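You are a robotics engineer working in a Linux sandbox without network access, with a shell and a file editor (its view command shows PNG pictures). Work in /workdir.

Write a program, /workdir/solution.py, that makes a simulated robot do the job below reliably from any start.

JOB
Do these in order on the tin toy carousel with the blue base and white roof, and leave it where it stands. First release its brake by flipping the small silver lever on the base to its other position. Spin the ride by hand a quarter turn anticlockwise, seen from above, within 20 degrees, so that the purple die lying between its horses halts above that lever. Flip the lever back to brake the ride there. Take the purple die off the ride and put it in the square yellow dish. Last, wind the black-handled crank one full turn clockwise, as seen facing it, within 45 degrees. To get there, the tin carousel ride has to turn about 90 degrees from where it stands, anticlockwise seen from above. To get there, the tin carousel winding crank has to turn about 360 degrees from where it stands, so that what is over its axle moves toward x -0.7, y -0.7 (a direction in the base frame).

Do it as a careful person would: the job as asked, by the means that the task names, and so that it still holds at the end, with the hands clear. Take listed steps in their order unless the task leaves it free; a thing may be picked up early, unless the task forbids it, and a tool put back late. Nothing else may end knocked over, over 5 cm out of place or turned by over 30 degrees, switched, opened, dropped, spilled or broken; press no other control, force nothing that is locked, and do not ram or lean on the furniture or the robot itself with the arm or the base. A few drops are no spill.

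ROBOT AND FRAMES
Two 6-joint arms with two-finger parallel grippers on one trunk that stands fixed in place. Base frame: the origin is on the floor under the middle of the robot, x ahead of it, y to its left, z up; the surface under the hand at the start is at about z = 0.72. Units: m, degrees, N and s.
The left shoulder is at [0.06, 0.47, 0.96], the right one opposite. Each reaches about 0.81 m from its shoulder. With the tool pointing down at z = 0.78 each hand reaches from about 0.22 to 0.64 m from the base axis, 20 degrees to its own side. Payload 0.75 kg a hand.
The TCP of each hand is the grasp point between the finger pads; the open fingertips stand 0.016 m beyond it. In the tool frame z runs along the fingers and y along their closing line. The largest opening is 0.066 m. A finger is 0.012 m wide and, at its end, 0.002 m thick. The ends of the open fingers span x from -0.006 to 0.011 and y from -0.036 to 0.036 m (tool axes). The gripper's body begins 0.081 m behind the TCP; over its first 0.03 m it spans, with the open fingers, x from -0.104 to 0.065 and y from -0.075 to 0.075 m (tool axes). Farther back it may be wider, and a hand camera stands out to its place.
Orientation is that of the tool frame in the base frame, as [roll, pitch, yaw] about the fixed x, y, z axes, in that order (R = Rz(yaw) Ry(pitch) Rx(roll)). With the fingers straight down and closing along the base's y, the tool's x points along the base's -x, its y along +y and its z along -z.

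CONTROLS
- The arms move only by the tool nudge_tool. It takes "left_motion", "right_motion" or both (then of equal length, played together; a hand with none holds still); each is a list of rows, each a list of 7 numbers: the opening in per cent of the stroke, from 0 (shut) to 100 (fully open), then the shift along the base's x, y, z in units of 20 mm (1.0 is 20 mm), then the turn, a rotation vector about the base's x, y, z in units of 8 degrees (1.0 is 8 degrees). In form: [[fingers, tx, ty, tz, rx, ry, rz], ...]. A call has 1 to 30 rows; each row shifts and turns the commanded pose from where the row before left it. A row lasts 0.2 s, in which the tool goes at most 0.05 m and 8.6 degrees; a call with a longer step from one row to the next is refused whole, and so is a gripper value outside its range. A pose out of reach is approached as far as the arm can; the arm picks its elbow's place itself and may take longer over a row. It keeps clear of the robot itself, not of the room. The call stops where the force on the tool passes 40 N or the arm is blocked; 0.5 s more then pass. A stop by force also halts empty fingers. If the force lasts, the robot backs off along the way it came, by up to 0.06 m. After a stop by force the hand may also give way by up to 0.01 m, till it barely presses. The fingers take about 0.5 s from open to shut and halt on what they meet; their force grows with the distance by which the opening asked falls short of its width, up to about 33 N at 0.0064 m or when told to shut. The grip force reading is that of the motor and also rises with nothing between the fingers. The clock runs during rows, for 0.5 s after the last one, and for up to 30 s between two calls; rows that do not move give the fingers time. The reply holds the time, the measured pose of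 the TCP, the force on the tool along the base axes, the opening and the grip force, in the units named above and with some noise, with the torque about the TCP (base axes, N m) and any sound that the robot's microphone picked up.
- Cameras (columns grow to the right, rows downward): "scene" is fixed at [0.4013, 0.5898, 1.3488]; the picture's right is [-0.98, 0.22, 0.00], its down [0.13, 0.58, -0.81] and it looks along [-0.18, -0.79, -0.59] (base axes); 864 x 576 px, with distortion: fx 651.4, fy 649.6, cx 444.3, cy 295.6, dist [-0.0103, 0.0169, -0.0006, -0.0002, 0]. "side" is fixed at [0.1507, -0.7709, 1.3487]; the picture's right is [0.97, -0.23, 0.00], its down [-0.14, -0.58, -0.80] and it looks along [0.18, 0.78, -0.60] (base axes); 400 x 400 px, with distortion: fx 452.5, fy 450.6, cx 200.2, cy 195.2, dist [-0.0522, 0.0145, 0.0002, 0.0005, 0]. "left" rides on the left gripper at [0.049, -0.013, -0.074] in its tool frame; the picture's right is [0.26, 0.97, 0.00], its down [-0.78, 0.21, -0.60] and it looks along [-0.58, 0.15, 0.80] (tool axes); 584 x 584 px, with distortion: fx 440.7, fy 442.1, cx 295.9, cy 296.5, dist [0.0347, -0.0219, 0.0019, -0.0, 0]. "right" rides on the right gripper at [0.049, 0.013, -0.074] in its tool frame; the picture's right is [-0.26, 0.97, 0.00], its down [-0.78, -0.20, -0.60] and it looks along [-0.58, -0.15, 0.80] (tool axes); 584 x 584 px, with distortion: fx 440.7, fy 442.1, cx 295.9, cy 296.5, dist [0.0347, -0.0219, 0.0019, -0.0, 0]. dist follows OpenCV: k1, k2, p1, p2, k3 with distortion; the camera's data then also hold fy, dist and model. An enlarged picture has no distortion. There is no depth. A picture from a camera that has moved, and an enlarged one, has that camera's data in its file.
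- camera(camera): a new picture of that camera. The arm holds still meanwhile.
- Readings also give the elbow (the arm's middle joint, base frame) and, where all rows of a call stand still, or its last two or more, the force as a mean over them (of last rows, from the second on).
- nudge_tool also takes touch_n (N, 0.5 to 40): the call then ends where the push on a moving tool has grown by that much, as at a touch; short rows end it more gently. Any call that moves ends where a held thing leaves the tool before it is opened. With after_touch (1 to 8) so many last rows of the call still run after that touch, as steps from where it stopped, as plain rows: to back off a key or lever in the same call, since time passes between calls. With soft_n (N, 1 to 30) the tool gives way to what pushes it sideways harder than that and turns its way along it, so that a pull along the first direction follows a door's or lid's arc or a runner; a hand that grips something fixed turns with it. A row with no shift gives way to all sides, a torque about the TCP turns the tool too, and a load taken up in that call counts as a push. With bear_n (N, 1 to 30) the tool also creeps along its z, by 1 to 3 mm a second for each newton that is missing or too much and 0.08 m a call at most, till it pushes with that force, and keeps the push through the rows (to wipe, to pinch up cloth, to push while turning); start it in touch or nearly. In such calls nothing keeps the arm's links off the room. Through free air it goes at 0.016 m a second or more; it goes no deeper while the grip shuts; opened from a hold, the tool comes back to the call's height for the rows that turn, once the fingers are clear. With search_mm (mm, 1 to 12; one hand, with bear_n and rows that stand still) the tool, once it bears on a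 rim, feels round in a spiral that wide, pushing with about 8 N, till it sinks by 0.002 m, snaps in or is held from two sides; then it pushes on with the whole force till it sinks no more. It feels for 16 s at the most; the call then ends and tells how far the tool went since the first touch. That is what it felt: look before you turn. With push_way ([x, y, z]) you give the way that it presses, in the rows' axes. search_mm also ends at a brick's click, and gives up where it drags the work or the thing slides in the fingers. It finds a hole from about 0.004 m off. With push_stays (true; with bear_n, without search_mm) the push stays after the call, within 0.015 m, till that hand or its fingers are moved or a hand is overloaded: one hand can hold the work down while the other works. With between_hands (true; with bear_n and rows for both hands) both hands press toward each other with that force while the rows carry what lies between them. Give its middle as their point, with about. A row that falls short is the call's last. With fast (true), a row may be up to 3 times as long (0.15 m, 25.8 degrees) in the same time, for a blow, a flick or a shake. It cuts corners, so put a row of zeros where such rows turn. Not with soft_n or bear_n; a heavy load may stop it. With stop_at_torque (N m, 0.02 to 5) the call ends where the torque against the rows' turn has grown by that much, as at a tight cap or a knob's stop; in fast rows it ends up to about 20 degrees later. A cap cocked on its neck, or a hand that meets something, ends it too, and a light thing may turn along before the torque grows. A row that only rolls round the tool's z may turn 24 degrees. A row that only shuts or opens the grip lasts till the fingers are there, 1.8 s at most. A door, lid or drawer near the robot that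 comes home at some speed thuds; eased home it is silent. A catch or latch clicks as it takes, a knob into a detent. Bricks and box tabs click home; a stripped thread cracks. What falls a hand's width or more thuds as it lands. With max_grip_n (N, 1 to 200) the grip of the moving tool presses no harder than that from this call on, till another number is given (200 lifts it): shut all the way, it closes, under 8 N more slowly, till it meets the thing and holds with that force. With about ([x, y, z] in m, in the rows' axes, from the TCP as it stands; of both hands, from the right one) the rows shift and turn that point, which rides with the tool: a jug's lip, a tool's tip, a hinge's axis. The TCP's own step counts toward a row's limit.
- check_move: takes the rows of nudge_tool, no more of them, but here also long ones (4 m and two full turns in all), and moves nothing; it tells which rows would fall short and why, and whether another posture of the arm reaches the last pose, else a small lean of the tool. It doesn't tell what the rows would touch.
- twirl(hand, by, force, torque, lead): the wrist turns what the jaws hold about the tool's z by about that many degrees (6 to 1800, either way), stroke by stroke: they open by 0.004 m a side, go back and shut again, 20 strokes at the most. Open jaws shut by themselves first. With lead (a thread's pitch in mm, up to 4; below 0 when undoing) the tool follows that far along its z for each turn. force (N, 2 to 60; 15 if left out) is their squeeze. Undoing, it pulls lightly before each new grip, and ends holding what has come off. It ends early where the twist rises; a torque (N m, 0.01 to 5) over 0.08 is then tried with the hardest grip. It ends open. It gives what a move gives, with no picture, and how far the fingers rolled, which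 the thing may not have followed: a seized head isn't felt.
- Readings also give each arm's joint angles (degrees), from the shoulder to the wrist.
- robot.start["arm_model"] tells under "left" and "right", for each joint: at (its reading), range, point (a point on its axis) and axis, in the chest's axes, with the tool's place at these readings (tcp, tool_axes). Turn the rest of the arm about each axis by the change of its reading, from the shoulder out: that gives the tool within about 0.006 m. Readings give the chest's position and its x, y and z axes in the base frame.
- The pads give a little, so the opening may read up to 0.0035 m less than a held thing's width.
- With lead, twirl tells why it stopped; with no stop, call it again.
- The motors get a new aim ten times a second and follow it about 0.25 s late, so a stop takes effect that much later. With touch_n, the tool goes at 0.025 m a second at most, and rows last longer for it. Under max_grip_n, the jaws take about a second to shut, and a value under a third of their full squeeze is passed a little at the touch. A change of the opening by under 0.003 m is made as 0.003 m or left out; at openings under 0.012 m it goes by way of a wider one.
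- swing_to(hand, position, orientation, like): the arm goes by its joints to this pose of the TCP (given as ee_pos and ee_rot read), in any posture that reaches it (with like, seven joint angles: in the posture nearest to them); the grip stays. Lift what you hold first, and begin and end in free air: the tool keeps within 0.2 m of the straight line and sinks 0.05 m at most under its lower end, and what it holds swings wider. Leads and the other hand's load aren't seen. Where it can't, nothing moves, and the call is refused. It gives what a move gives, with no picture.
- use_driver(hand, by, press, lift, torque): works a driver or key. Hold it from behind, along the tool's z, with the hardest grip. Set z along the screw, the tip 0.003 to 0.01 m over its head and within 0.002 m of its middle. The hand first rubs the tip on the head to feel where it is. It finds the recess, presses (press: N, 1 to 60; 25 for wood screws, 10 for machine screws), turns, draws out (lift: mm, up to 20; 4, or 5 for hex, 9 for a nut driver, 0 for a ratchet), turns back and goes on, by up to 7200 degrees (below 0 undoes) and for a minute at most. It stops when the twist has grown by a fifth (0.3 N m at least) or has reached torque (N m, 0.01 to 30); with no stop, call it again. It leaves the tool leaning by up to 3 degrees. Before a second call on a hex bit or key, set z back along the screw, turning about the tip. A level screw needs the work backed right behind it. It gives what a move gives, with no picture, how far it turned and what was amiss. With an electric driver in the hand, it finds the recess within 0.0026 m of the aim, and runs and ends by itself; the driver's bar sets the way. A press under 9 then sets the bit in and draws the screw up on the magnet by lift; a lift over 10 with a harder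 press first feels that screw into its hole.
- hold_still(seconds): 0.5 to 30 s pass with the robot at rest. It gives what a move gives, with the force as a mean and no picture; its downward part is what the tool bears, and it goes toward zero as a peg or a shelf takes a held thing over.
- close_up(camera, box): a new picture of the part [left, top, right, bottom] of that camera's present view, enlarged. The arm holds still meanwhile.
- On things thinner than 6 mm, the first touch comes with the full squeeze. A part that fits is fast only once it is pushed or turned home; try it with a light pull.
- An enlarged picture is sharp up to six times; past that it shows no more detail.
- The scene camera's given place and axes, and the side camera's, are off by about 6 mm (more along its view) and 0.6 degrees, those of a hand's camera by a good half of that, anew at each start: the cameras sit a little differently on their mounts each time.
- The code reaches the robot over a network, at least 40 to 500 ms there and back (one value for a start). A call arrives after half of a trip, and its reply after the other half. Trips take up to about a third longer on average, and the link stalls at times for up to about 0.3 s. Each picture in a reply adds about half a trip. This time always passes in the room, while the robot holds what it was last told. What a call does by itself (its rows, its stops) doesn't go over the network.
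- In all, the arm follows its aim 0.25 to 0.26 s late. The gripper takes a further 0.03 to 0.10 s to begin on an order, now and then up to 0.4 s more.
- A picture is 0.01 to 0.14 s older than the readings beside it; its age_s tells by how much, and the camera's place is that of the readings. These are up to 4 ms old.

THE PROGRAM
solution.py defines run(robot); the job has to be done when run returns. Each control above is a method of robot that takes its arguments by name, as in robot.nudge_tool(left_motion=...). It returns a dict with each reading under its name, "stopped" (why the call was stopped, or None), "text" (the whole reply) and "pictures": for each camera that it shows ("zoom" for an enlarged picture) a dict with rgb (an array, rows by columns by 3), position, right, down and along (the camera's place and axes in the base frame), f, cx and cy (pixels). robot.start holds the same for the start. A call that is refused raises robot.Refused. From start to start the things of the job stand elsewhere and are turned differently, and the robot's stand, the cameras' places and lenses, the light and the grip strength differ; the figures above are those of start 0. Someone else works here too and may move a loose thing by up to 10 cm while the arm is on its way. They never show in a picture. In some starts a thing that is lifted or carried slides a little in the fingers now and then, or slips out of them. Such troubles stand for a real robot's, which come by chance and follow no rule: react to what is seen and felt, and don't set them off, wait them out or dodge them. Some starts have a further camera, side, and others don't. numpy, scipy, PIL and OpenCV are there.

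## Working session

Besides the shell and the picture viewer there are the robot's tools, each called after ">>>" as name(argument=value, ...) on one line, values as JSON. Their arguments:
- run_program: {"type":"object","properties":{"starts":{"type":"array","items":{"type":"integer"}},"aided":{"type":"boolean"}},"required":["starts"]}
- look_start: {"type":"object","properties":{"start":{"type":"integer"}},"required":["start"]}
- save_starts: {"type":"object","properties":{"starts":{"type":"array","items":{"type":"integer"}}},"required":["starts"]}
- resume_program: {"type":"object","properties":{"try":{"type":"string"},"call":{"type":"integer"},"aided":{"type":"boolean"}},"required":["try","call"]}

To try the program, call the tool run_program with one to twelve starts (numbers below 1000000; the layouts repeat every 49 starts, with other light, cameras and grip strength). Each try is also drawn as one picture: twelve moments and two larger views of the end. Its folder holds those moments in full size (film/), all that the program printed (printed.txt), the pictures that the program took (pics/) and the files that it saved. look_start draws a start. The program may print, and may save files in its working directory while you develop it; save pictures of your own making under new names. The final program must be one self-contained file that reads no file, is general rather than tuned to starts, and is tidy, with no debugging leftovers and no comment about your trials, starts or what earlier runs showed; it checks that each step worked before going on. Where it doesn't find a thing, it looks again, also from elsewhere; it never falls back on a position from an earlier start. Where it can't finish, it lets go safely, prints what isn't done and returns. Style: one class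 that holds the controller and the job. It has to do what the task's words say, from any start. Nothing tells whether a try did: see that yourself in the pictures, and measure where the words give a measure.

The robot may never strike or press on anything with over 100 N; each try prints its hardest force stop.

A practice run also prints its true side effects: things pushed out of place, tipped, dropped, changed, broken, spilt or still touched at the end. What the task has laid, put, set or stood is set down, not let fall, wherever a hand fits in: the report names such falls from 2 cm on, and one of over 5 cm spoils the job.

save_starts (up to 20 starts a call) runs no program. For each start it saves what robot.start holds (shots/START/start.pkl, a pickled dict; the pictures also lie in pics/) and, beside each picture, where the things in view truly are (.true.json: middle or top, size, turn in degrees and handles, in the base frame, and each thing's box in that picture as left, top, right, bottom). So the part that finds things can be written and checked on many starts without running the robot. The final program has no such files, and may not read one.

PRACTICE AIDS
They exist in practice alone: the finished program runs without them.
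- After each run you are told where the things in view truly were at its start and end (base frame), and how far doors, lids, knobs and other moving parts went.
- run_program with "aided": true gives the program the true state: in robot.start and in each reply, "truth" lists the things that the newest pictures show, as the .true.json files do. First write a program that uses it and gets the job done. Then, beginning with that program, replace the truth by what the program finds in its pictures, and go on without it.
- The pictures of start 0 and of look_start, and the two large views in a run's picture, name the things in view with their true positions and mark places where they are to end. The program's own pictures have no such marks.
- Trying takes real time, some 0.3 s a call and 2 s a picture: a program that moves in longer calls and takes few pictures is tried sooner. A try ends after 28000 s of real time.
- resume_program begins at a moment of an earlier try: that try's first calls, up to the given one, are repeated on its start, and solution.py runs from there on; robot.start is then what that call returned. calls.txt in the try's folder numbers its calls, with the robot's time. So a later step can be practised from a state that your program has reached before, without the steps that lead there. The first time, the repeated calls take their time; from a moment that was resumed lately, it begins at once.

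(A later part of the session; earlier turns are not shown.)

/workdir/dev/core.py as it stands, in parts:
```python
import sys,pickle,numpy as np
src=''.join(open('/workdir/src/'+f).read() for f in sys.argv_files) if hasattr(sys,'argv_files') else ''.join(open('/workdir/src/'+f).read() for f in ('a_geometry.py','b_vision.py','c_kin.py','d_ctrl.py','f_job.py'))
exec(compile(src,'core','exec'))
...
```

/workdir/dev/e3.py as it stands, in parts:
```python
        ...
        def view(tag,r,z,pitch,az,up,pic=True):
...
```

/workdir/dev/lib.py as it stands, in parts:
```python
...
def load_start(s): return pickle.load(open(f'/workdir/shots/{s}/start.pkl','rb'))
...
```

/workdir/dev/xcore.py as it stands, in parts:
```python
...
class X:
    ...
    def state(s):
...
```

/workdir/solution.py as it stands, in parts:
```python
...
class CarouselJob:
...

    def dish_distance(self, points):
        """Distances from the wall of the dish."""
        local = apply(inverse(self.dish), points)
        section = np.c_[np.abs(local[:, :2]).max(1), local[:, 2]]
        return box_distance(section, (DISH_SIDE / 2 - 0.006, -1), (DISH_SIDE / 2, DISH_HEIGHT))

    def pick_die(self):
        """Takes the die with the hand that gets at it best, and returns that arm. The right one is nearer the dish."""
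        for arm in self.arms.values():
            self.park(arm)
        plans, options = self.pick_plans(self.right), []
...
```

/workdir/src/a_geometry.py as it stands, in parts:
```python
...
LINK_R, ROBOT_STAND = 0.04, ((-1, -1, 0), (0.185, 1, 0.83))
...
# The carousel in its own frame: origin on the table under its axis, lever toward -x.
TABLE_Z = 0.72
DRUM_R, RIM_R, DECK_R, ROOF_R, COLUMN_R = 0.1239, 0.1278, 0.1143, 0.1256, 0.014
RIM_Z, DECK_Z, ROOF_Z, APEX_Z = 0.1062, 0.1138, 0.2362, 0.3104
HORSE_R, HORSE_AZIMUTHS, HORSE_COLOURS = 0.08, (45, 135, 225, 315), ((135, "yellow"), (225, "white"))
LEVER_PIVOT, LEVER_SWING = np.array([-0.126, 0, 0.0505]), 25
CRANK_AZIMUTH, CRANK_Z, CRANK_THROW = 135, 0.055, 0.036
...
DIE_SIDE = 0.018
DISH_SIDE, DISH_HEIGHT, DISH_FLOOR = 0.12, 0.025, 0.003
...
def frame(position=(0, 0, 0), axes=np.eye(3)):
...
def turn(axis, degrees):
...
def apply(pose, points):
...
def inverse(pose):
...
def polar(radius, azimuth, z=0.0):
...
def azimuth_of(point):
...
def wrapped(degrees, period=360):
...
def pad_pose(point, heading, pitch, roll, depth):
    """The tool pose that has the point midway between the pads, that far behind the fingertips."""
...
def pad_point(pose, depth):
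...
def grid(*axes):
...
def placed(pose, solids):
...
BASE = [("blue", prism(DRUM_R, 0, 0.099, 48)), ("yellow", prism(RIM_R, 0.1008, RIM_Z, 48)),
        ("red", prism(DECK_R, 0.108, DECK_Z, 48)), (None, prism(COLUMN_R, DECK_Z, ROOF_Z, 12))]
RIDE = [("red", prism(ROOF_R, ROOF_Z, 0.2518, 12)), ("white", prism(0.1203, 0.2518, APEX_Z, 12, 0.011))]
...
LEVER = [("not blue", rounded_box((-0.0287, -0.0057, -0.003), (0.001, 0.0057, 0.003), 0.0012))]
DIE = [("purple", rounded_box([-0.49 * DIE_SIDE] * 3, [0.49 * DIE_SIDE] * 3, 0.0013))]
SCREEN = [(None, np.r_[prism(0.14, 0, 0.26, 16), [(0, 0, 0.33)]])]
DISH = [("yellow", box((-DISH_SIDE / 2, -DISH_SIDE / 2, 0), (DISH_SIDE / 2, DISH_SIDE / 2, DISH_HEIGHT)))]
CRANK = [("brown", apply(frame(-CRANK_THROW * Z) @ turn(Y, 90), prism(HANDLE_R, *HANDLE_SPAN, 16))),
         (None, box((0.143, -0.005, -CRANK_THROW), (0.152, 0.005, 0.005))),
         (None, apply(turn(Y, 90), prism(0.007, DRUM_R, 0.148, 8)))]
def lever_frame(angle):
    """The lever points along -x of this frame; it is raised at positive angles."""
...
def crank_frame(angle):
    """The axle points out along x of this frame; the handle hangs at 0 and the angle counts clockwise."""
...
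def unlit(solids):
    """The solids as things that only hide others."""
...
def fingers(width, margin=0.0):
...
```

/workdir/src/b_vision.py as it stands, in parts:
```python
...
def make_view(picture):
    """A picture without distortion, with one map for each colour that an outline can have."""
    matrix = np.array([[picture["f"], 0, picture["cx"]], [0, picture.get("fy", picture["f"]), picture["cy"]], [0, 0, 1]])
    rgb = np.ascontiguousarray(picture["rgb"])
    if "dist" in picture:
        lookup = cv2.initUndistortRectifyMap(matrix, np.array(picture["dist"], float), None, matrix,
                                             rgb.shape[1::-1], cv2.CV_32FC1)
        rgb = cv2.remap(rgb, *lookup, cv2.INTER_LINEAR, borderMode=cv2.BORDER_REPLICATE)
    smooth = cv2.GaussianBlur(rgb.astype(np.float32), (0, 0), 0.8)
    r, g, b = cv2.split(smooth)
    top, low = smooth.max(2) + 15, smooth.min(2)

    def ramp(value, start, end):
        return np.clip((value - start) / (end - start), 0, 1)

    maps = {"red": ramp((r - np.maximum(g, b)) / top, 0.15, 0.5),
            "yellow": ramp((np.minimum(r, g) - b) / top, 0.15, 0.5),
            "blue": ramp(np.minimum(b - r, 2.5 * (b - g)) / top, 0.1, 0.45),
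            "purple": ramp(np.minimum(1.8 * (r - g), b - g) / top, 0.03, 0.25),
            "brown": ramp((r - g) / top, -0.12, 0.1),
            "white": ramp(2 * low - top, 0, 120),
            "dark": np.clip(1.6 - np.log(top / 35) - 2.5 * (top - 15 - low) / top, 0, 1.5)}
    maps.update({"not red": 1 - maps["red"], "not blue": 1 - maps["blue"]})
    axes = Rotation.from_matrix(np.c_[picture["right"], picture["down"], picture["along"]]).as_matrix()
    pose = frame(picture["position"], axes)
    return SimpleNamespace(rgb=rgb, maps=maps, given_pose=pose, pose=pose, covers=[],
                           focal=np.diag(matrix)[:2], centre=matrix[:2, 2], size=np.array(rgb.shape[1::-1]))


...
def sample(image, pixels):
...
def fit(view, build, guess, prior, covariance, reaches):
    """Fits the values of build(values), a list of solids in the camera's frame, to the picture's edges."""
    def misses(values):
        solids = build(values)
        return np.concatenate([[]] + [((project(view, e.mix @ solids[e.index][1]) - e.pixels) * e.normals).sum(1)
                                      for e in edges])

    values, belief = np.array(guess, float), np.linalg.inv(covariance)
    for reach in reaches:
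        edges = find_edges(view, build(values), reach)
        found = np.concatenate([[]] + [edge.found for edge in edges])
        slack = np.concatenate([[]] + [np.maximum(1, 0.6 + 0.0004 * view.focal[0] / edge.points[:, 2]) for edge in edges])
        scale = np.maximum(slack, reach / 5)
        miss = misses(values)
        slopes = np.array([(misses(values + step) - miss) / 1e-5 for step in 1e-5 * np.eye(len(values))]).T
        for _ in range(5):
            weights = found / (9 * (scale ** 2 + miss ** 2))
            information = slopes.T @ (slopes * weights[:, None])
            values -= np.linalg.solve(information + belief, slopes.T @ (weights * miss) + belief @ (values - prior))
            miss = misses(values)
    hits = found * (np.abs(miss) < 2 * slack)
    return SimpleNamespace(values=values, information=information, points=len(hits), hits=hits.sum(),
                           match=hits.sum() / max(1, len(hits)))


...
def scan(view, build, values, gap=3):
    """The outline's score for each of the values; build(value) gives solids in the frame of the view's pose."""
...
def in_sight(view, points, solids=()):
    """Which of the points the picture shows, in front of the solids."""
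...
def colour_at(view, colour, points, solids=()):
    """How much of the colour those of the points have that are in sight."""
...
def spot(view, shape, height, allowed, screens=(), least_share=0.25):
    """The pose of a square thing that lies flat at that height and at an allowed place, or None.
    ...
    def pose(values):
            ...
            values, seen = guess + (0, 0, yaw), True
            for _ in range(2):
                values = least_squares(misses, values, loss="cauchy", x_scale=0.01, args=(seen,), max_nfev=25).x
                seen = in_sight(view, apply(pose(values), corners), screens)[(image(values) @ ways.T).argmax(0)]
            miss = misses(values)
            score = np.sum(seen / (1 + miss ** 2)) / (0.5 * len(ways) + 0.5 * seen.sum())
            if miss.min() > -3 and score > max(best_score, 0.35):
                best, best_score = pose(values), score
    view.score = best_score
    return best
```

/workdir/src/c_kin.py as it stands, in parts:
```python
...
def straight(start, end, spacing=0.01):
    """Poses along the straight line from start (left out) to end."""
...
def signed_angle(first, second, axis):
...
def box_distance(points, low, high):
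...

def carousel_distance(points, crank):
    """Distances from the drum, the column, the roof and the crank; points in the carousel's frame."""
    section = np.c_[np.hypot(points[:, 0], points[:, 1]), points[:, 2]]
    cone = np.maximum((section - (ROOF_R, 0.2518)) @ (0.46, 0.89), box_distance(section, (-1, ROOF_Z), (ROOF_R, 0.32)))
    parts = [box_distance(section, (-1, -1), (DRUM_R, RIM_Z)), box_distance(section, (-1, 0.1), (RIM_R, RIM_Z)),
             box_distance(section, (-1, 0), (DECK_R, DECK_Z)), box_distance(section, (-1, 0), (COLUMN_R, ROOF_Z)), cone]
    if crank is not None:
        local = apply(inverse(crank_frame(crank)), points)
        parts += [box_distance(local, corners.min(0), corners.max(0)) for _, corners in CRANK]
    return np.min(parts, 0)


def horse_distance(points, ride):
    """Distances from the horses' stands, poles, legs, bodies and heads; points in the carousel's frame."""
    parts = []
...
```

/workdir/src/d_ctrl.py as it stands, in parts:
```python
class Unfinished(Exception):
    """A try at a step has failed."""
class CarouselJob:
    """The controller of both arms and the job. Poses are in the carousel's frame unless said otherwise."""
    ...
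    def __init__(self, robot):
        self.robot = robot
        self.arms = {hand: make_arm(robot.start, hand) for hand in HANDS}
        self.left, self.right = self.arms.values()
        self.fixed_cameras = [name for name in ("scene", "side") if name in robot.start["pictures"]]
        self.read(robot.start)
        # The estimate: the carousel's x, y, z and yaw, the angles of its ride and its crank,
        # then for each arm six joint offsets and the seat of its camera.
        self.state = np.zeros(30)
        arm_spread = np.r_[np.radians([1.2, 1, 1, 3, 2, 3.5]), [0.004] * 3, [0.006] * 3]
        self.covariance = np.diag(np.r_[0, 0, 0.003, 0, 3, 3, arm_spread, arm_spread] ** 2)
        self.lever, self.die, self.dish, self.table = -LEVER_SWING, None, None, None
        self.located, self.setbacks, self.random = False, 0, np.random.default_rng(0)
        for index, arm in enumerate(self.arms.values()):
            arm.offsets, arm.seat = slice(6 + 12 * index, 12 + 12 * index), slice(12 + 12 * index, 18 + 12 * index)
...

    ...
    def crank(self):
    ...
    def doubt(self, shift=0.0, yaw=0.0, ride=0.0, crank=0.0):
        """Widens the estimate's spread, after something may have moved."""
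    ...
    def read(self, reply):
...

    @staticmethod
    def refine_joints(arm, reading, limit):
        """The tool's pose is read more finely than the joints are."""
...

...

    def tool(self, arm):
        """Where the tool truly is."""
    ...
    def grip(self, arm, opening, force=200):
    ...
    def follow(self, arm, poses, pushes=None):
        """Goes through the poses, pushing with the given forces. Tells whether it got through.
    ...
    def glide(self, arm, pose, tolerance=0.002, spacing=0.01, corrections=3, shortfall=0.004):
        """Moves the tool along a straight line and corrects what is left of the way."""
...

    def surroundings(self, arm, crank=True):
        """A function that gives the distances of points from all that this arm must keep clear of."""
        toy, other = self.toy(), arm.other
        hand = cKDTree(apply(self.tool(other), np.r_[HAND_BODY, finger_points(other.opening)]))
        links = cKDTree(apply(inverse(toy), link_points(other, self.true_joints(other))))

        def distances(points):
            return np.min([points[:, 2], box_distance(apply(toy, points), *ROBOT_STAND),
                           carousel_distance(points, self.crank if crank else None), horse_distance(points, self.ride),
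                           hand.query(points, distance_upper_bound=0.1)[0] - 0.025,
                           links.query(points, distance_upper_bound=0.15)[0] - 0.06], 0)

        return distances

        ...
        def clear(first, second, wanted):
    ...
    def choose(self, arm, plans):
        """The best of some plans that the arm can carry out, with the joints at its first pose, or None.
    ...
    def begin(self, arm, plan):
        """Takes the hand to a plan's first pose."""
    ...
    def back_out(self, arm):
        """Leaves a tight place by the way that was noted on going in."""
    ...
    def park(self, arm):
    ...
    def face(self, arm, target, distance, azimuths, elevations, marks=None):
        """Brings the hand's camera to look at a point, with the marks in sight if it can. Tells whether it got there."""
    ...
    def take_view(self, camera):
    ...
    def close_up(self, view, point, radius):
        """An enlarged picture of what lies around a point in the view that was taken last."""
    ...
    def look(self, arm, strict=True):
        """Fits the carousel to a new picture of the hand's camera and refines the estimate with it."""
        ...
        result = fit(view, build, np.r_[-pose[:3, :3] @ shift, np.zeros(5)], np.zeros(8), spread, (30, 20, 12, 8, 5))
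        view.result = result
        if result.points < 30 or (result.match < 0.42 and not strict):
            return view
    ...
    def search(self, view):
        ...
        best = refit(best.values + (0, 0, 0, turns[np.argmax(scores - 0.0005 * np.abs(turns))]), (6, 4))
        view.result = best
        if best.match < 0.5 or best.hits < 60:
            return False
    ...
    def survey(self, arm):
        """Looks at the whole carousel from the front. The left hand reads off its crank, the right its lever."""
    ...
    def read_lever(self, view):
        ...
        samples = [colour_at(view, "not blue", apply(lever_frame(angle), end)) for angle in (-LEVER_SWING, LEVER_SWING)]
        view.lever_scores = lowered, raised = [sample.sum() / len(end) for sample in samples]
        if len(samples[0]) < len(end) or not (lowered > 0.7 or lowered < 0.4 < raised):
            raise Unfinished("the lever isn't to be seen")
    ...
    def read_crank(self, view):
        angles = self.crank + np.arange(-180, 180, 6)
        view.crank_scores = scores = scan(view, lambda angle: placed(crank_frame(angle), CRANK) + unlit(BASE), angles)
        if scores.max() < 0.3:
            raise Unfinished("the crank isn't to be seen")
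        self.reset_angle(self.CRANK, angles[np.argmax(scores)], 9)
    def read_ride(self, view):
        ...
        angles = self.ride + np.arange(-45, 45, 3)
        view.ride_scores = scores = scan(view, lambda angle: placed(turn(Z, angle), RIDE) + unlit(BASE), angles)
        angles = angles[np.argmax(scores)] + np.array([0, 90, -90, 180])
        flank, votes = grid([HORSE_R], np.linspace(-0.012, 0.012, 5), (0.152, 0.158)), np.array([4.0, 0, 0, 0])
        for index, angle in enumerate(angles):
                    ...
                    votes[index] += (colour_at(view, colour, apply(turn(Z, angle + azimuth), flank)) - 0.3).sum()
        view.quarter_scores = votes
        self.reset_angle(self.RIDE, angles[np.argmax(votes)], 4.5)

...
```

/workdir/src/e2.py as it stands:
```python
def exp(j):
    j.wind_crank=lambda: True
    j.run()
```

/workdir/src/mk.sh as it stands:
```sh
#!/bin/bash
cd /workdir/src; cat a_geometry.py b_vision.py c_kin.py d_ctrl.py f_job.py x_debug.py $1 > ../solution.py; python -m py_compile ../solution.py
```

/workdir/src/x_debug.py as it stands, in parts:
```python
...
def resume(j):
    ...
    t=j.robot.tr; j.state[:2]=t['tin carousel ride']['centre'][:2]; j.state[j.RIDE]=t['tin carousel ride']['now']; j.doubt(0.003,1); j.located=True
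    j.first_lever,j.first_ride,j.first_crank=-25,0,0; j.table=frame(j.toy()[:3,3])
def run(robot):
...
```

```bash
cd /workdir/src; mkdir -p ../bak; cp *.py ../bak/; python - <<'E'
def edit(name, pairs):
    s=open(name).read()
    for a,b in pairs:
        assert s.count(a)==1,(name,s.count(a),a)
        s=s.replace(a,b)
    open(name,'w').write(s)

edit('b_vision.py',[
("    view.score = best_score\n","    view.score = best_score  # DEV\n"),
('''    matrix = np.array([[picture["f"], 0, picture["cx"]], [0, picture.get("fy", picture["f"]), picture["cy"]], [0, 0, 1]])
''','''    focal, centre = np.array([picture["f"], picture.get("fy", picture["f"])]), np.array([picture["cx"], picture["cy"]])
    matrix = np.r_[np.c_[np.diag(focal), centre], [Z]]
'''),
('''    return SimpleNamespace(rgb=rgb, maps=maps, given_pose=pose, pose=pose, covers=[],
                           focal=np.diag(matrix)[:2], centre=matrix[:2, 2], size=np.array(rgb.shape[1::-1]))
''','''    return SimpleNamespace(maps=maps, given_pose=pose, pose=pose, covers=[],
                           rgb=rgb,  # DEV
                           focal=focal, centre=centre, size=np.array(rgb.shape[1::-1]))
'''),
('''        slack = np.concatenate([[]] + [np.maximum(1, 0.6 + 0.0004 * view.focal[0] / edge.points[:, 2]) for edge in edges])
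''','''        depths = np.concatenate([[]] + [edge.points[:, 2] for edge in edges])
        slack = np.maximum(1, 0.6 + 0.0004 * view.focal[0] / depths)
'''),
])

edit('c_kin.py',[
('''def carousel_distance(points, crank):
    """Distances from the drum, the column, the roof and the crank; points in the carousel's frame."""
''','''def body_distance(points):
    """Distances from the drum, the column and the roof; points in the carousel's frame."""
'''),
('''    cone = np.maximum((section - (ROOF_R, 0.2518)) @ (0.46, 0.89), box_distance(section, (-1, ROOF_Z), (ROOF_R, 0.32)))
    parts = [box_distance(section, (-1, -1), (DRUM_R, RIM_Z)), box_distance(section, (-1, 0.1), (RIM_R, RIM_Z)),
             box_distance(section, (-1, 0), (DECK_R, DECK_Z)), box_distance(section, (-1, 0), (COLUMN_R, ROOF_Z)), cone]
    if crank is not None:
        local = apply(inverse(crank_frame(crank)), points)
        parts += [box_distance(local, corners.min(0), corners.max(0)) for _, corners in CRANK]
    return np.min(parts, 0)
''','''    cone = np.maximum((section - (ROOF_R, 0.2518)) @ (0.46, 0.89), box_distance(section, (-1, ROOF_Z), (ROOF_R, 0.32)))
    return np.min([box_distance(section, (-1, -1), (DRUM_R, RIM_Z)), box_distance(section, (-1, 0.1), (RIM_R, RIM_Z)),
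                   box_distance(section, (-1, 0), (DECK_R, DECK_Z)), box_distance(section, (-1, 0), (COLUMN_R, ROOF_Z)),
                   cone], 0)


def shape_distance(points, pose, shape):
    """Distances from the boxes around the solids of a shape at that pose."""
    local = apply(inverse(pose), points)
    return np.min([box_distance(local, corners.min(0), corners.max(0)) for _, corners in shape], 0)
'''),
])

edit('d_ctrl.py',[
('''    def surroundings(self, arm, crank=True):
        """A function that gives the distances of points from all that this arm must keep clear of."""
        toy, other = self.toy(), arm.other
''','''    def surroundings(self, arm, touched=None):
        """A function that gives the distances of points from all that this arm must keep clear of."""
        toy, other = self.toy(), arm.other
        controls = [(lever_frame(self.lever), LEVER), (crank_frame(self.crank), CRANK)]
'''),
('''            return np.min([points[:, 2], box_distance(apply(toy, points), *ROBOT_STAND),
                           carousel_distance(points, self.crank if crank else None), horse_distance(points, self.ride),
                           hand.query(points, distance_upper_bound=0.1)[0] - 0.025,
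                           links.query(points, distance_upper_bound=0.15)[0] - 0.06], 0)
''','''            return np.min([points[:, 2], box_distance(apply(toy, points), *ROBOT_STAND),
                           box_distance(points, *FAR_SIDE), body_distance(points), horse_distance(points, self.ride),
                           *(shape_distance(points, pose, shape) for pose, shape in controls if shape is not touched),
                           hand.query(points, distance_upper_bound=0.1)[0] - 0.025,
                           links.query(points, distance_upper_bound=0.15)[0] - 0.06], 0)
'''),
("        view.result = result\n","        view.result = result  # DEV\n"),
("        view.result = best\n","        view.result = best  # DEV\n"),
("        view.lever_scores = lowered, raised = [sample.sum() / len(end) for sample in samples]\n",
 "        lowered, raised = (shares.sum() / len(end) for shares in samples)\n        view.lever_scores = lowered, raised  # DEV\n"),
('''        view.crank_scores = scores = scan(view, lambda angle: placed(crank_frame(angle), CRANK) + unlit(BASE), angles)
''','''        scores = scan(view, lambda angle: placed(crank_frame(angle), CRANK) + unlit(BASE), angles)
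        view.crank_scores = scores  # DEV
'''),
('''        view.ride_scores = scores = scan(view, lambda angle: placed(turn(Z, angle), RIDE) + unlit(BASE), angles)
''','''        scores = scan(view, lambda angle: placed(turn(Z, angle), RIDE) + unlit(BASE), angles)
        view.ride_scores = scores  # DEV
'''),
("        view.quarter_scores = votes\n","        view.quarter_scores = votes  # DEV\n"),
('''        self.lever, self.die, self.dish, self.table = -LEVER_SWING, None, None, None
''','''        self.lever, self.die, self.dish, self.table = -LEVER_SWING, None, None, None
        self.braked, self.ride_goal, self.crank_goal, self.crank_push = None, None, None, 0.0
'''),
])
edit('a_geometry.py',[
("TABLE_Z = 0.72\n","TABLE_Z = 0.72\nFAR_SIDE = (0.2, -2, 0), (2, 2, 0.3)  # the arms keep out of the room behind it\n"),
])
E
cd ../dev; python - <<'E'
from core import *
ims=[]
for s in (0,19):
    st=lib.load_start(s)
    for c in ('scene','side','right'):
        im=st['pictures'][c]['rgb'][:,:,::-1]; ims.append(cv2.resize(im,(int(im.shape[1]*400/im.shape[0]),400)))
cv2.imwrite('o.png',np.vstack([np.hstack(ims[:3]),np.hstack(ims[3:])]))
E
```

```text
(no output)
```

View /workdir/dev/o.png

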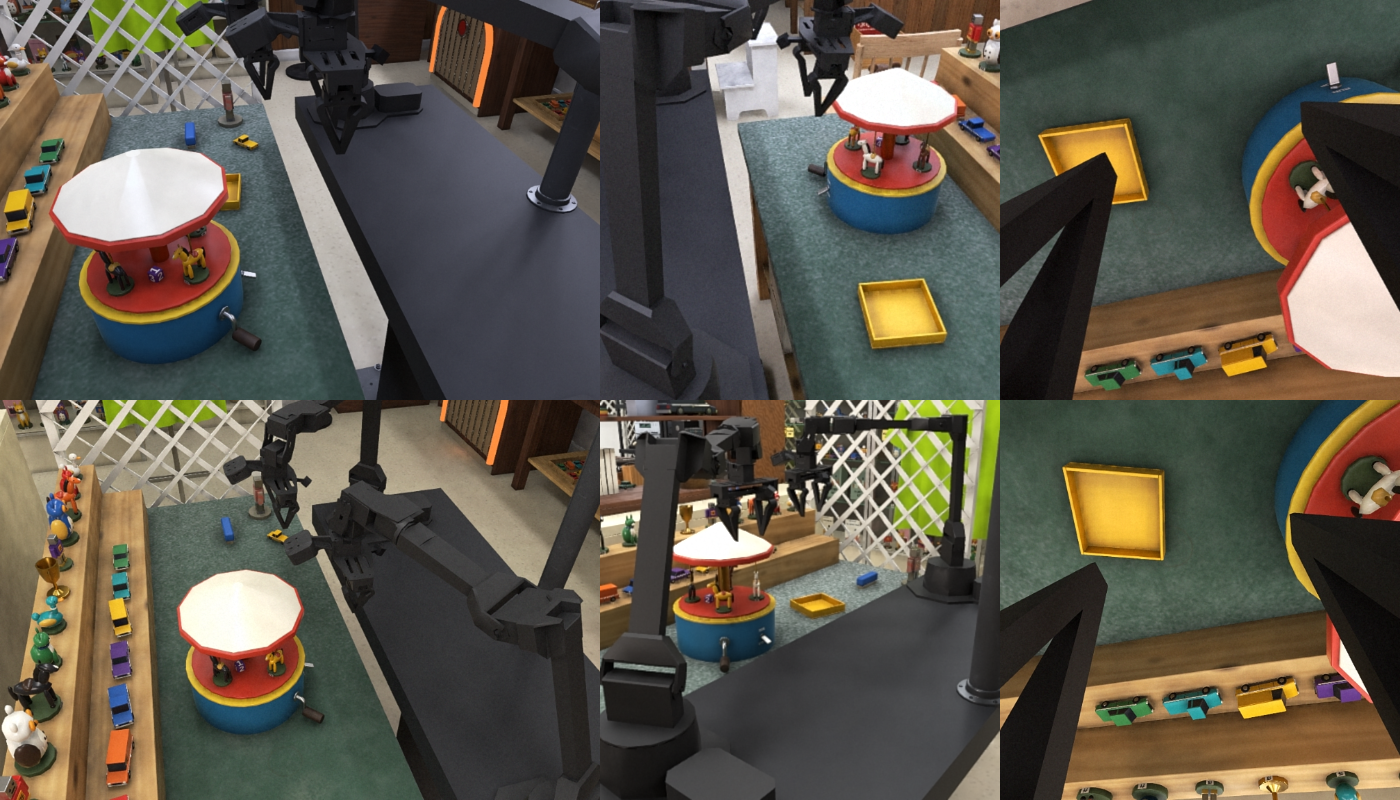

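```bash
cd /workdir/src; cat > f_job.py <<'E'
    def ready(self, arm):
        """Makes sure that the arm has had a look at the whole carousel since it was last located."""
        if not (self.located and arm.calibrated):
            self.survey(arm)

    # ------------------------------------------------------------ holding the carousel

    def steady(self, arm):
        """Presses the shut fingertips on the rim of the base: lever and crank are stiff enough to shift the toy."""
        distances, plans = self.surroundings(arm), []
        azimuths, sign = ((125, 135), -1) if arm is self.left else ((205, 215, 225), 1)
        for azimuth, aside, pitch, roll in grid(azimuths, (0, 15, 30), (35, 45), (-90, 90)):
            press = pad_pose(polar(0.122, azimuth, RIM_Z), azimuth + 180 + sign * aside, pitch, roll, 0)
            poses = [frame(polar(0.05, azimuth, 0.03)) @ press, frame(0.01 * Z) @ press, press]
            merit = min(0.02, self.hand_room(distances, poses, 0)[0]) - 0.00005 * (aside + azimuth - azimuths[0])
            plans.append(SimpleNamespace(poses=poses, opening=0.0, merit=merit))
        plan = self.choose(arm, plans)
        self.begin(arm, plan)
        self.look(arm)
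        arm.way_out = plan.poses[1::-1]
        self.glide(arm, plan.poses[1], 0.003)
        self.look(arm, strict=False)
        self.glide(arm, frame(0.002 * Z) @ plan.poses[2])
        for push in (6, 10, 14, 17, 20):
            if not self.follow(arm, [plan.poses[2]], [-push * Z]):
                raise Unfinished("the press on the rim was stopped")
            if np.linalg.norm(self.reply[f"{arm.hand}_force"]) > 27:
                break
        if np.linalg.norm((self.tool(arm) - plan.poses[2])[:3, 3]) > 0.008:
            raise Unfinished("the fingertips have missed the rim")

    # ------------------------------------------------------------ the lever

    @staticmethod
    def lever_plan(goal, heading, pitch):
        """A finger's pad lifts the lever from below; the back of the shut fingers presses it down.

        The hand is twisted till the pad lies level along the lever, so that it meets the lever's very end.
        The pad slides outward as it lifts, since its friction would otherwise hold that end back.
        """
        lifts = goal > 0
        opening, aside, end = (0.04, 0.02, (-0.0275, -0.005)) if lifts else (0.0, 0.007, (-0.025, 0))
        roll = -90 - np.degrees(np.arctan(np.sin(np.radians(pitch)) / np.tan(np.radians(heading))))

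        def pose(angle, gap=0.0, back=0.0, slid=0.0):
            point = apply(lever_frame(angle), (*end, -np.sign(goal) * (0.0025 + gap))) + lifts * (0.005 - slid) * X
            return pad_pose(point, heading, pitch, roll, 0.012) @ frame((0, aside, -back))

        poses = [frame(0.04 * Z) @ pose(-goal, 0.006, 0.08), pose(-goal, 0.006, 0.035), pose(-goal, 0.006),
                 pose(goal, slid=0.008)]
        return SimpleNamespace(opening=opening, pose=pose, poses=poses)

    def flip_lever(self, goal):
        """Pushes the lever harder and harder until it snaps over."""
        arm, way = self.right, np.sign(goal)
        distances, plans = self.surroundings(arm, LEVER), []
        for heading, pitch in grid(range(35, 70, 5), range(23, 42, 3)):
            plan = self.lever_plan(goal, heading, pitch)
            body, tips = self.hand_room(distances, plan.poses, plan.opening)
            slant = -plan.poses[2][:3, 2] @ lever_frame(-LEVER_SWING)[:3, 2]
            plan.merit = min(body, 0.016) + min(tips, 0.008) - 0.025 * slant
            plan.name = (heading, pitch, body, tips)  # DEV
            plans.append(plan)
        plan = self.choose(arm, plans)
        self.begin(arm, plan)
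        self.look(arm)
        arm.way_out = plan.poses[1::-1]
        self.glide(arm, plan.poses[1], 0.003)
        self.look(arm, strict=False)
        self.glide(arm, plan.poses[2], spacing=0.006)
        for push in range(2, 32, 2):
            angle = np.degrees(np.arcsin(np.clip((self.tool(arm) - plan.pose(0))[2, 3] / 0.025, -1, 1)))
            if angle * way > 15 or "click" in self.reply.get("heard", ""):
                break
            angle = np.clip(angle + 10 * way, -20, 20)
            normal = way * lever_frame(min(angle * way, 0) * way)[:3, 2]
            self.follow(arm, [plan.pose(angle, slid=min(0.008, 0.001 * push))], [push * normal])
        self.lever = goal
        arm.way_out = [plan.pose(goal, 0.007, 0, 0.008), plan.pose(goal, 0.007, 0.04, 0.008), plan.poses[0]]
        self.back_out(arm)
        self.doubt(0.003, 1.5)

    def set_lever(self, goal):
        """Tells whether the lever is seen at that angle afterwards."""
        for arm in (self.left, self.right) if goal > 0 else (self.right,):
            self.ready(arm)
        if self.lever != goal:
            if goal > 0:
                self.steady(self.left)
            self.flip_lever(goal)
            self.back_out(self.left)
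            self.survey(self.right)
        return self.lever == goal

    # ------------------------------------------------------------ the ride

    def drag_roof(self, degrees):
        """Turns the ride with the shut fingertips resting on its roof."""
        arm, radius, height = self.right, 0.095, 0.268
        middle = azimuth_of(apply(inverse(self.toy()), arm.points[1]))
        start, distances, plans = middle - degrees / 2, self.surroundings(arm), []
        for aside, pitch, roll in grid((-25, 0, 25), (25, 40, 55), (0, -90, 90, 180)):
            def pose(angle, lift=0.0, axes=(middle + 180 + aside, pitch, roll)):
                return pad_pose(polar(radius, start + angle, height + lift), *axes, 0)

            poses = [pose(0, 0.045), pose(0), pose(degrees / 2), pose(degrees), pose(degrees, 0.045)]
            merit = min(0.03, self.hand_room(distances, poses, 0)[0]) - 0.0001 * abs(pitch - 40)
            plans.append(SimpleNamespace(pose=pose, poses=poses, opening=0.0, merit=merit))
            plans[-1].name = (aside, pitch, roll)  # DEV
        plan = self.choose(arm, plans)
        self.begin(arm, plan)
        arm.way_out = [plan.poses[0]]
        self.glide(arm, plan.pose(0, 0.015), 0.004)
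        self.follow(arm, [plan.pose(0, lift) for lift in (0.01, 0.005, 0, -0.004)], np.outer((0, 0, -1, -2), Z))
        tip = pad_point(self.tool(arm), 0)
        first, turned, lift = azimuth_of(tip), 0.0, tip[2] - height - 0.001
        self.doubt(0.001, 0.5, 0.05 * abs(degrees) + 2)
        for _ in range(8):
            angles = turned + np.linspace(0.25, 1, 4) * np.clip(degrees - turned, -22, 22)
            arm.way_out = [plan.pose(angles[-1], 0.045)]
            going = self.follow(arm, [plan.pose(angle, lift) for angle in angles], [-4 * Z] * 4)
            turned = wrapped(azimuth_of(pad_point(self.tool(arm), 0)) - first)
            if not going or (degrees - turned) * np.sign(degrees) < 2.5:
                break
        self.state[self.RIDE] += turned
        arm.way_out = [frame(0.045 * Z) @ self.tool(arm)]
        self.back_out(arm)

    def turn_ride(self):
        """Tells whether the ride is seen to stand a quarter turn on. It is never turned against its brake."""
        for slack in (5, 5, 6, 8):
            self.ready(self.right)
            if abs(self.ride_goal - self.ride) > slack and self.set_lever(-self.braked):
                self.drag_roof(np.clip(self.ride_goal - self.ride, -100, 100))
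                self.survey(self.right)
        return abs(self.ride_goal - self.ride) < 10

    def keep_ride(self):
        """Tells whether the ride is still seen braked at its goal; sets it right first if it has slipped."""
        self.survey(self.right)
        if abs(self.ride_goal - self.ride) > 16 and not self.turn_ride():
            return False
        return self.set_lever(self.braked)

    # ------------------------------------------------------------ finding the die and the dish

    @staticmethod
    def on_deck(point):
        return np.hypot(*point[:2]) < RIM_R

    def on_table(self, point):
        x, y, _ = apply(inverse(self.table) @ self.toy(), point)
        return np.hypot(*point[:2]) > DRUM_R and -0.3 < x < 0.2 and -0.7 < y < 0.5

    def in_dish(self, point):
        return self.dish is not None and np.abs(apply(inverse(self.dish), point)[:2]).max() < DISH_SIDE / 2

    def table_points(self, offsets):
        """Points on the table, given by their offsets from the carousel along the base's axes."""
        return [apply(inverse(self.toy()) @ self.table, (x, y, 0)) * (1, 1, 0) for x, y in offsets]

    def spot_die(self, view, near=None):
        """The die on the ride, on the table or in the dish; with near, only within a few centimetres of that pose."""
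        for height, place, screens in ((DECK_Z, self.on_deck, []), (0.001, self.on_table, SCREEN)):
            def allowed(point, place=place):
                return place(point) and (near is None or np.linalg.norm(point - near[:3, 3]) < 0.04)

            die = spot(view, DIE, height + DIE_SIDE / 2, allowed, screens)
            if die is not None:
                return die
        return None

    def spot_dish(self, view):
        dish = spot(view, DISH, 0, self.on_table, SCREEN, 0.4)
        return dish if dish is not None and self.shows_dish(view, dish) else None

    def shows_dish(self, view, dish):
        """Tells whether the picture is yellow just where a dish at that pose would be."""
        span = np.linspace(-0.12, 0.12, 40)
        points = apply(dish, grid(span, span, [0]))
        held = [(None, 1.6 * DIE[0][1] + pad_point(self.tool(arm), 0.005))
                for arm in self.arms.values() if self.holds_die(arm)]
        points = points[in_sight(view, points, SCREEN + held)]
        covered, yellow = ~in_sight(view, points, placed(dish, DISH)), colour_at(view, "yellow", points) > 0.5
        view.overlap = ((covered & yellow).sum(), (covered | yellow).sum())  # DEV
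        return (covered & yellow).sum() > 0.75 * max(80, (covered | yellow).sum())

    def table_views(self, hints):
        """Pictures of the table by the hands' cameras: at the poses that are hinted at, then all around."""
        around = (-0.08, -0.34), (-0.2, -0.1), (0.08, -0.27), (-0.15, -0.48), (-0.2, 0.12), (0, 0.28)
        for place in [hint[:3, 3] * (1, 1, 0) for hint in hints if hint is not None] + self.table_points(around):
            arm = self.right if apply(self.toy(), place)[1] < 0.1 else self.left
            marks = place + grid((-0.08, 0, 0.08), (-0.08, 0, 0.08), [0])
            self.park(arm.other)
            if self.face(arm, place, 0.32, range(90, 271, 30), (55, 70), marks):
                yield self.take_view(arm.hand)

    def find_dish(self):
        """The fixed cameras only give hints, since the carousel may hide much of the dish from them."""
        hints = [self.spot_dish(self.take_view(camera)) for camera in self.fixed_cameras[::-1]]
        for view in self.table_views(hints + [self.dish]):
            dish = self.spot_dish(view)
            if dish is not None:
                self.dish = dish
                return
        raise Unfinished("the dish isn't to be seen")

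    def find_die(self):
        """Looks for the die where it was last known to be, then on the ride, then all over the table."""
        def views():
            if self.die is not None and not self.on_deck(self.die[:3, 3]):
                yield from islice(self.table_views([self.die]), 1)
            yield self.survey(self.right)
            yield from self.table_views([self.spot_die(self.take_view(camera)) for camera in self.fixed_cameras])
            yield self.survey(self.left)

        for view in views():
            die = self.spot_die(view)
            if die is not None:
                finer, dish = self.spot_die(self.close_up(view, die[:3, 3], 0.035), die), self.spot_dish(view)
                self.die, self.dish = die if finer is None else finer, self.dish if dish is None else dish
                return
        raise Unfinished("the die isn't to be seen")

    # ------------------------------------------------------------ moving the die

    @staticmethod
    def holds_die(arm):
        return arm.opening == 0 and 0.011 < arm.width < 0.028

    def die_plan(self, heading, pitch, overlap, play):
        """On the ride the hand slopes down, then goes in level between two horses; elsewhere it goes along its fingers.

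        The fingers clear the die by the play, and their tips pass its nearer side corner by the overlap.
        """
        centre, slant = self.die[:3, 3], np.radians(abs(wrapped(heading - azimuth_of(self.die[:3, 0]), 90)))
        opening = np.ptp(apply(self.die, DIE[0][1]) @ polar(1, heading + 90)) + 2 * play
        depth = overlap - DIE_SIDE / 2 * (np.cos(slant) - np.sin(slant))
        level = max(0.016, 0.075 - np.hypot(*centre[:2]))

        def pose(back, lift=0.0):
            grasp = pad_pose(self.die[:3, 3] + lift * Z, heading, pitch, 0, depth)
            if self.on_deck(centre):
                return frame(polar(-back, heading, 0.004 + 0.08 * back + max(0, back - level))) @ grasp
            return frame(0.002 * Z) @ grasp @ frame(-back * Z)

        poses = [pose(back) for back in (level + 0.06, level + 0.03, level, 0.01, 0)] + [pose(0.006, 0.004)]
        return SimpleNamespace(opening=opening, pose=pose, poses=poses, level=level, depth=depth, slant=slant)

    def pick_plans(self, arm):
        centre, distances, plans = self.die[:3, 3], self.surroundings(arm), []
        if self.on_deck(centre):
            gap = azimuth_of(centre) - wrapped(azimuth_of(centre) - self.ride, 90)
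            choices = [(heading, pitch, *grasp) for heading, pitch in grid(gap + 180 + np.arange(-39, 40, 3), (19, 23))
                       for grasp in ((0.004, 0.002), (0.005, 0.003), (0.008, 0.0035), (0.012, 0.0045))]
        else:
            choices = grid(azimuth_of(self.die[:3, 0]) + np.arange(0, 360, 15), (50, 65, 80), [0.013], [0.009])
        for heading, pitch, overlap, play in choices:
            plan = self.die_plan(heading, pitch, overlap, play)
            body, tips = self.hand_room(distances, plan.poses, plan.opening)
            risk = np.exp(-np.array([0.6 * body, tips, play - 0.001]) / 0.002).sum()
            plan.merit = 0.15 * overlap - 0.002 * plan.slant - 0.006 * risk
            plan.name = (wrapped(heading), pitch, overlap * 1e3, play * 1e3, body * 1e3, tips * 1e3)  # DEV
            if min(body, tips) > -0.006:
                plans.append(plan)
        return plans

    def pick_die(self):
        """Takes the die with the hand that gets at it best, and returns that arm. The right one is nearer the dish."""
        for arm in self.arms.values():
            self.park(arm)
        plans, options = self.pick_plans(self.right), []
        for arm, bonus in ((self.right, 0.006), (self.left, 0)):
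            plan = self.choose(arm, plans)
            if plan:
                options.append((plan.score + bonus, arm, plan))
        if not options:
            raise Unfinished("no hand gets at the die")
        _, arm, plan = max(options, key=lambda option: option[0])
        self.ready(arm)
        self.begin(arm, plan)
        self.near_die(arm, plan)
        self.grip(arm, 0)
        arm.depth, arm.way_out = plan.depth, [plan.pose(back, 0.004) for back in (plan.level, plan.level + 0.06)]
        if self.holds_die(arm):
            self.glide(arm, frame(0.004 * Z) @ self.tool(arm), corrections=1, shortfall=0.02)
        else:
            self.grip(arm, plan.opening)
        self.back_out(arm)
        self.doubt(0.002, 1, 3)
        if not self.holds_die(arm):
            raise Unfinished("the die isn't in the fingers")
        return arm

    def near_die(self, arm, plan):
        """Leads the fingers around the die, aiming anew at each stop. The horses may halt the last stretch early."""
        planned = self.die
        arm.way_out = [plan.poses[0]]
        for stop, (back, tolerance) in enumerate(((max(plan.level, 0.04), 0.003), (0.016, 0.0015), (0, 0.002))):
            self.doubt(ride=1.5)
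            view = self.look(arm, strict=stop == 0) if self.on_deck(planned[:3, 3]) else self.take_view(arm.hand)
            die = self.spot_die(view, self.die)
            self.die = self.die if die is None else die
            if np.linalg.norm((self.die - planned)[:3, 3]) > 0.015 or (die is None and stop == 0):
                raise Unfinished("the die isn't where it was")
            if back > 0:
                self.glide(arm, plan.pose(back), tolerance, 0.006)
                arm.way_out = [plan.pose(plan.level), plan.poses[0]]
            else:
                self.glide(arm, plan.pose(0), tolerance, 0.004, corrections=1, shortfall=0.01)

    def plan_set_down(self, arm, points):
        """A way to lay the die at one of the points: rather with a steep hand, and far from the table's front edge."""
        distances, plans = self.surroundings(arm), []
        for point in points:
            for heading, pitch in grid(range(-180, 180, 20), (45, 55, 70, 85)):
                pose = pad_pose(point + (0, 0, DIE_SIDE * 0.9), heading, pitch, 0, arm.depth)
                poses = [frame(0.06 * Z) @ pose, pose]
                body = self.hand_room(distances, poses, 0.035)[0]
                if body > 0.006:
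                    merit = min(body, 0.025) + 0.0001 * pitch + 0.1 * point[0]
                    plans.append(SimpleNamespace(poses=poses, opening=0, merit=merit))
                    plans[-1].name = (heading, pitch, body)  # DEV
        return self.choose(arm, plans)

    def set_down(self, arm, plan):
        """Lowers the die from the plan's first pose and lets go of it."""
        arm.way_out = [plan.poses[0]]
        self.follow(arm, straight(self.tool(arm), frame(0.008 * Z) @ plan.poses[1]))
        self.follow(arm, straight(self.tool(arm), plan.poses[1], 0.004))
        self.die = frame(pad_point(self.tool(arm), arm.depth))
        self.grip(arm, min(arm.width + 0.016, 0.04))
        self.back_out(arm)

    def lay_aside(self, arm):
        """Lays the die on the table next to the carousel's front, where both hands reach it."""
        points = self.table_points(((-0.14, -0.18), (-0.17, -0.14), (-0.2, -0.09), (-0.21, 0.06)))
        plan = self.plan_set_down(arm, [point for point in points if self.dish_distance(point[None])[0] > 0.03])
        self.begin(arm, plan)
        self.set_down(arm, plan)

    def deliver_die(self, arm):
        """Sets the die down in the dish, or for the other hand to take if the dish is out of reach."""
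        for _ in range(4):
            plan = self.plan_set_down(arm, [apply(self.dish, DISH_FLOOR * Z)])
            if plan is None:
                return self.lay_aside(arm)
            self.begin(arm, plan)
            if not self.holds_die(arm):
                self.die = frame(pad_point(self.tool(arm), 0) * (1, 1, 0))
                raise Unfinished("the die has slipped out")
            if self.shows_dish(self.take_view(arm.hand), self.dish):
                return self.set_down(arm, plan)
            self.find_dish()
        raise Unfinished("the dish isn't under the hand")

    def move_die(self):
        """Tells whether the die is seen to lie in the dish."""
        for arm in self.arms.values():
            if self.holds_die(arm):
                self.deliver_die(arm)
        if self.dish is None:
            self.find_dish()
        for _ in range(3):
            self.find_die()
            if self.in_dish(self.die[:3, 3]):
                return True
            self.deliver_die(self.pick_die())
        return False

    # ------------------------------------------------------------ the crank

    def plan_stroke(self, arm, rest):
        """A part of the turn. The handle doesn't spin on its crank, so the hand turns with it about the axle."""
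        distances, plans, start, opening = self.surroundings(arm, CRANK), [], self.crank, 0.032
        for sweep, lean, pitch in grid(np.unique(np.minimum((30, 45, 60), rest)), range(-65, 16, 10), (50, 60, 70)):
            grasp = pad_pose((0.173, 0, -CRANK_THROW), 180, pitch, 0, 0.01)
            grasp[:3, :3] = turn(X, start - lean)[:3, :3] @ grasp[:3, :3]

            def pose(angle, back=0.0, grasp=grasp):
                return crank_frame(angle) @ grasp @ frame(-back * Z)

            end = start + sweep
            poses = [pose(start, 0.06), pose(start), pose((start + end) / 2), pose(end), pose(end, 0.04)]
            body, tips = self.hand_room(distances, poses, opening)
            merit = min(body, 0.015) + 2 * min(tips, 0.003) + 0.0001 * sweep
            plans.append(SimpleNamespace(pose=pose, poses=poses, opening=opening, merit=merit, sweep=sweep))
            plans[-1].name = (sweep, lean, pitch, body, tips)  # DEV
        return self.choose(arm, plans)

    def stroke(self, arm, plan):
        """Grips the handle and leads it on. Where it lags behind, the next stroke pushes harder."""
        self.begin(arm, plan)
        arm.way_out = [plan.poses[0]]
        self.glide(arm, plan.pose(self.crank, 0.035), 0.004)
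        self.look(arm, strict=False)
        self.glide(arm, plan.pose(self.crank), 0.003, 0.006)
        try:
            self.grip(arm, 0)
            if not 0.015 < arm.width < 0.025:
                raise Unfinished("the handle isn't in the fingers")
            grasp = inverse(crank_frame(self.crank)) @ self.tool(arm)
            cranks = [crank_frame(self.crank + angle) for angle in np.linspace(0, plan.sweep, 9)[1:]]
            done = self.follow(arm, [crank @ grasp for crank in cranks],
                               [-self.crank_push * crank[:3, 1] for crank in cranks])
            handles = (pad_point(pose, 0.01) * (0, 1, 1) for pose in (grasp, inverse(cranks[-1]) @ self.tool(arm)))
            lag = np.degrees(signed_angle(*handles, X))
            self.state[self.CRANK] += plan.sweep - lag
            self.crank_push = min(20, self.crank_push + 4 * (lag > 10))
            self.note('crank', lag)  # DEV
            if not done:
                raise Unfinished("the stroke was stopped")
        finally:
            self.doubt(0.001, 0.5, 0.3, 6)
            self.grip(arm, plan.opening)
            arm.way_out = [self.tool(arm) @ frame(-0.045 * Z)]
        self.back_out(arm)

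    def wind_crank(self):
        """Tells whether the crank is seen to stand one turn on."""
        for arm in (self.right, self.left):
            self.ready(arm)
        if self.crank_goal - self.crank > 20:
            self.steady(self.right)
            for _ in range(14):
                if self.crank_goal - self.crank > 12:
                    self.stroke(self.left, self.plan_stroke(self.left, self.crank_goal - self.crank))
            self.back_out(self.right)
            self.survey(self.left)
        return abs(self.crank_goal - self.crank) <= 20

    # ------------------------------------------------------------ the job

    def inspect(self):
        """Notes how the carousel stands before anything is done."""
        self.survey(self.left)
        self.survey(self.right)
        self.table = frame(self.toy()[:3, 3])
        self.braked, self.ride_goal, self.crank_goal = self.lever, self.ride + 90, self.crank + 360
        return True

    def run(self):
        steps = [("finding the carousel", self.inspect),
                 ("releasing the brake", lambda: self.set_lever(-self.braked)),
                 ("turning the ride", self.turn_ride),
                 ("braking the ride", lambda: self.set_lever(self.braked)),
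                 ("putting the die in the dish", self.move_die),
                 ("checking the ride", self.keep_ride),
                 ("winding the crank", self.wind_crank),
                 ("checking the ride again", self.keep_ride)]
        while steps and self.setbacks < 6:
            name, step = steps[0]
            try:
                self.note('step', name)  # DEV
                if not step():
                    raise Unfinished("it hasn't come out right")
                steps, self.setbacks = steps[1:], 0
            except (Unfinished, self.robot.Refused) as problem:
                print(f"Setback in {name}: {problem}")
                self.setbacks += 1
                self.recover()
        self.finish()
        print("Not done: " + ", ".join(name for name, _ in steps) if steps else "The job is done.")

    def recover(self):
        for arm in self.arms.values():
            self.back_out(arm)
            arm.calibrated = False
        self.doubt(0.005, 2)

    def finish(self):
        """Lays down what is still held and takes both hands clear."""
        for arm in self.arms.values():
            for action in ([self.lay_aside] if self.holds_die(arm) else []) + [self.park]:
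                try:
                    action(arm)
                except (Unfinished, self.robot.Refused) as problem:
                    print(f"While clearing away: {problem}")
    def note(self, *words): pass  # DEV
E
python - <<'E'
def edit(name, pairs):
    s=open(name).read()
    for a,b in pairs:
        assert s.count(a)==1,(name,s.count(a),a)
        s=s.replace(a,b)
    open(name,'w').write(s)
edit('d_ctrl.py',[
('''                           hand.query(points, distance_upper_bound=0.1)[0] - 0.025,
''','''                           self.dish_distance(points), hand.query(points, distance_upper_bound=0.1)[0] - 0.025,
'''),
('''    @staticmethod
    def hand_room(''','''    def dish_distance(self, points):
        """Distances from the wall of the dish, once that has been found."""
        if self.dish is None:
            return np.ones(len(points))
        local = apply(inverse(self.dish), points)
        section = np.c_[np.abs(local[:, :2]).max(1), local[:, 2]]
        return box_distance(section, (DISH_SIDE / 2 - 0.006, -1), (DISH_SIDE / 2, DISH_HEIGHT))

    @staticmethod
    def hand_room('''),
])
edit('f_job.py',[
('''        plan = self.plan_set_down(arm, [point for point in points if self.dish_distance(point[None])[0] > 0.03])
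''','''        plan = self.plan_set_down(arm, np.compress(self.dish_distance(points) > 0.03, points, 0))
'''),
])
edit('x_debug.py',[
("j.first_lever,j.first_ride,j.first_crank=-25,0,0;","j.braked,j.ride_goal,j.crank_goal=-25,90,360;"),
])
E
cat > mkfinal.sh <<'E'
#!/bin/bash
cd /workdir/src; (cat a_geometry.py b_vision.py c_kin.py d_ctrl.py f_job.py | grep -v '# DEV$'; printf '\n\ndef run(robot):\n    CarouselJob(robot).run()\n') > ../solution.py; python -m py_compile ../solution.py; awk 'length>120{print FILENAME": "FNR": "length}' ../solution.py; wc -l ../solution.py
E
chmod +x mkfinal.sh; ./mkfinal.sh; ./mk.sh e2.py
```

```text
../solution.py: 621: 122
../solution.py: 707: 127
../solution.py: 781: 121
../solution.py: 940: 121
1456 ../solution.py
```

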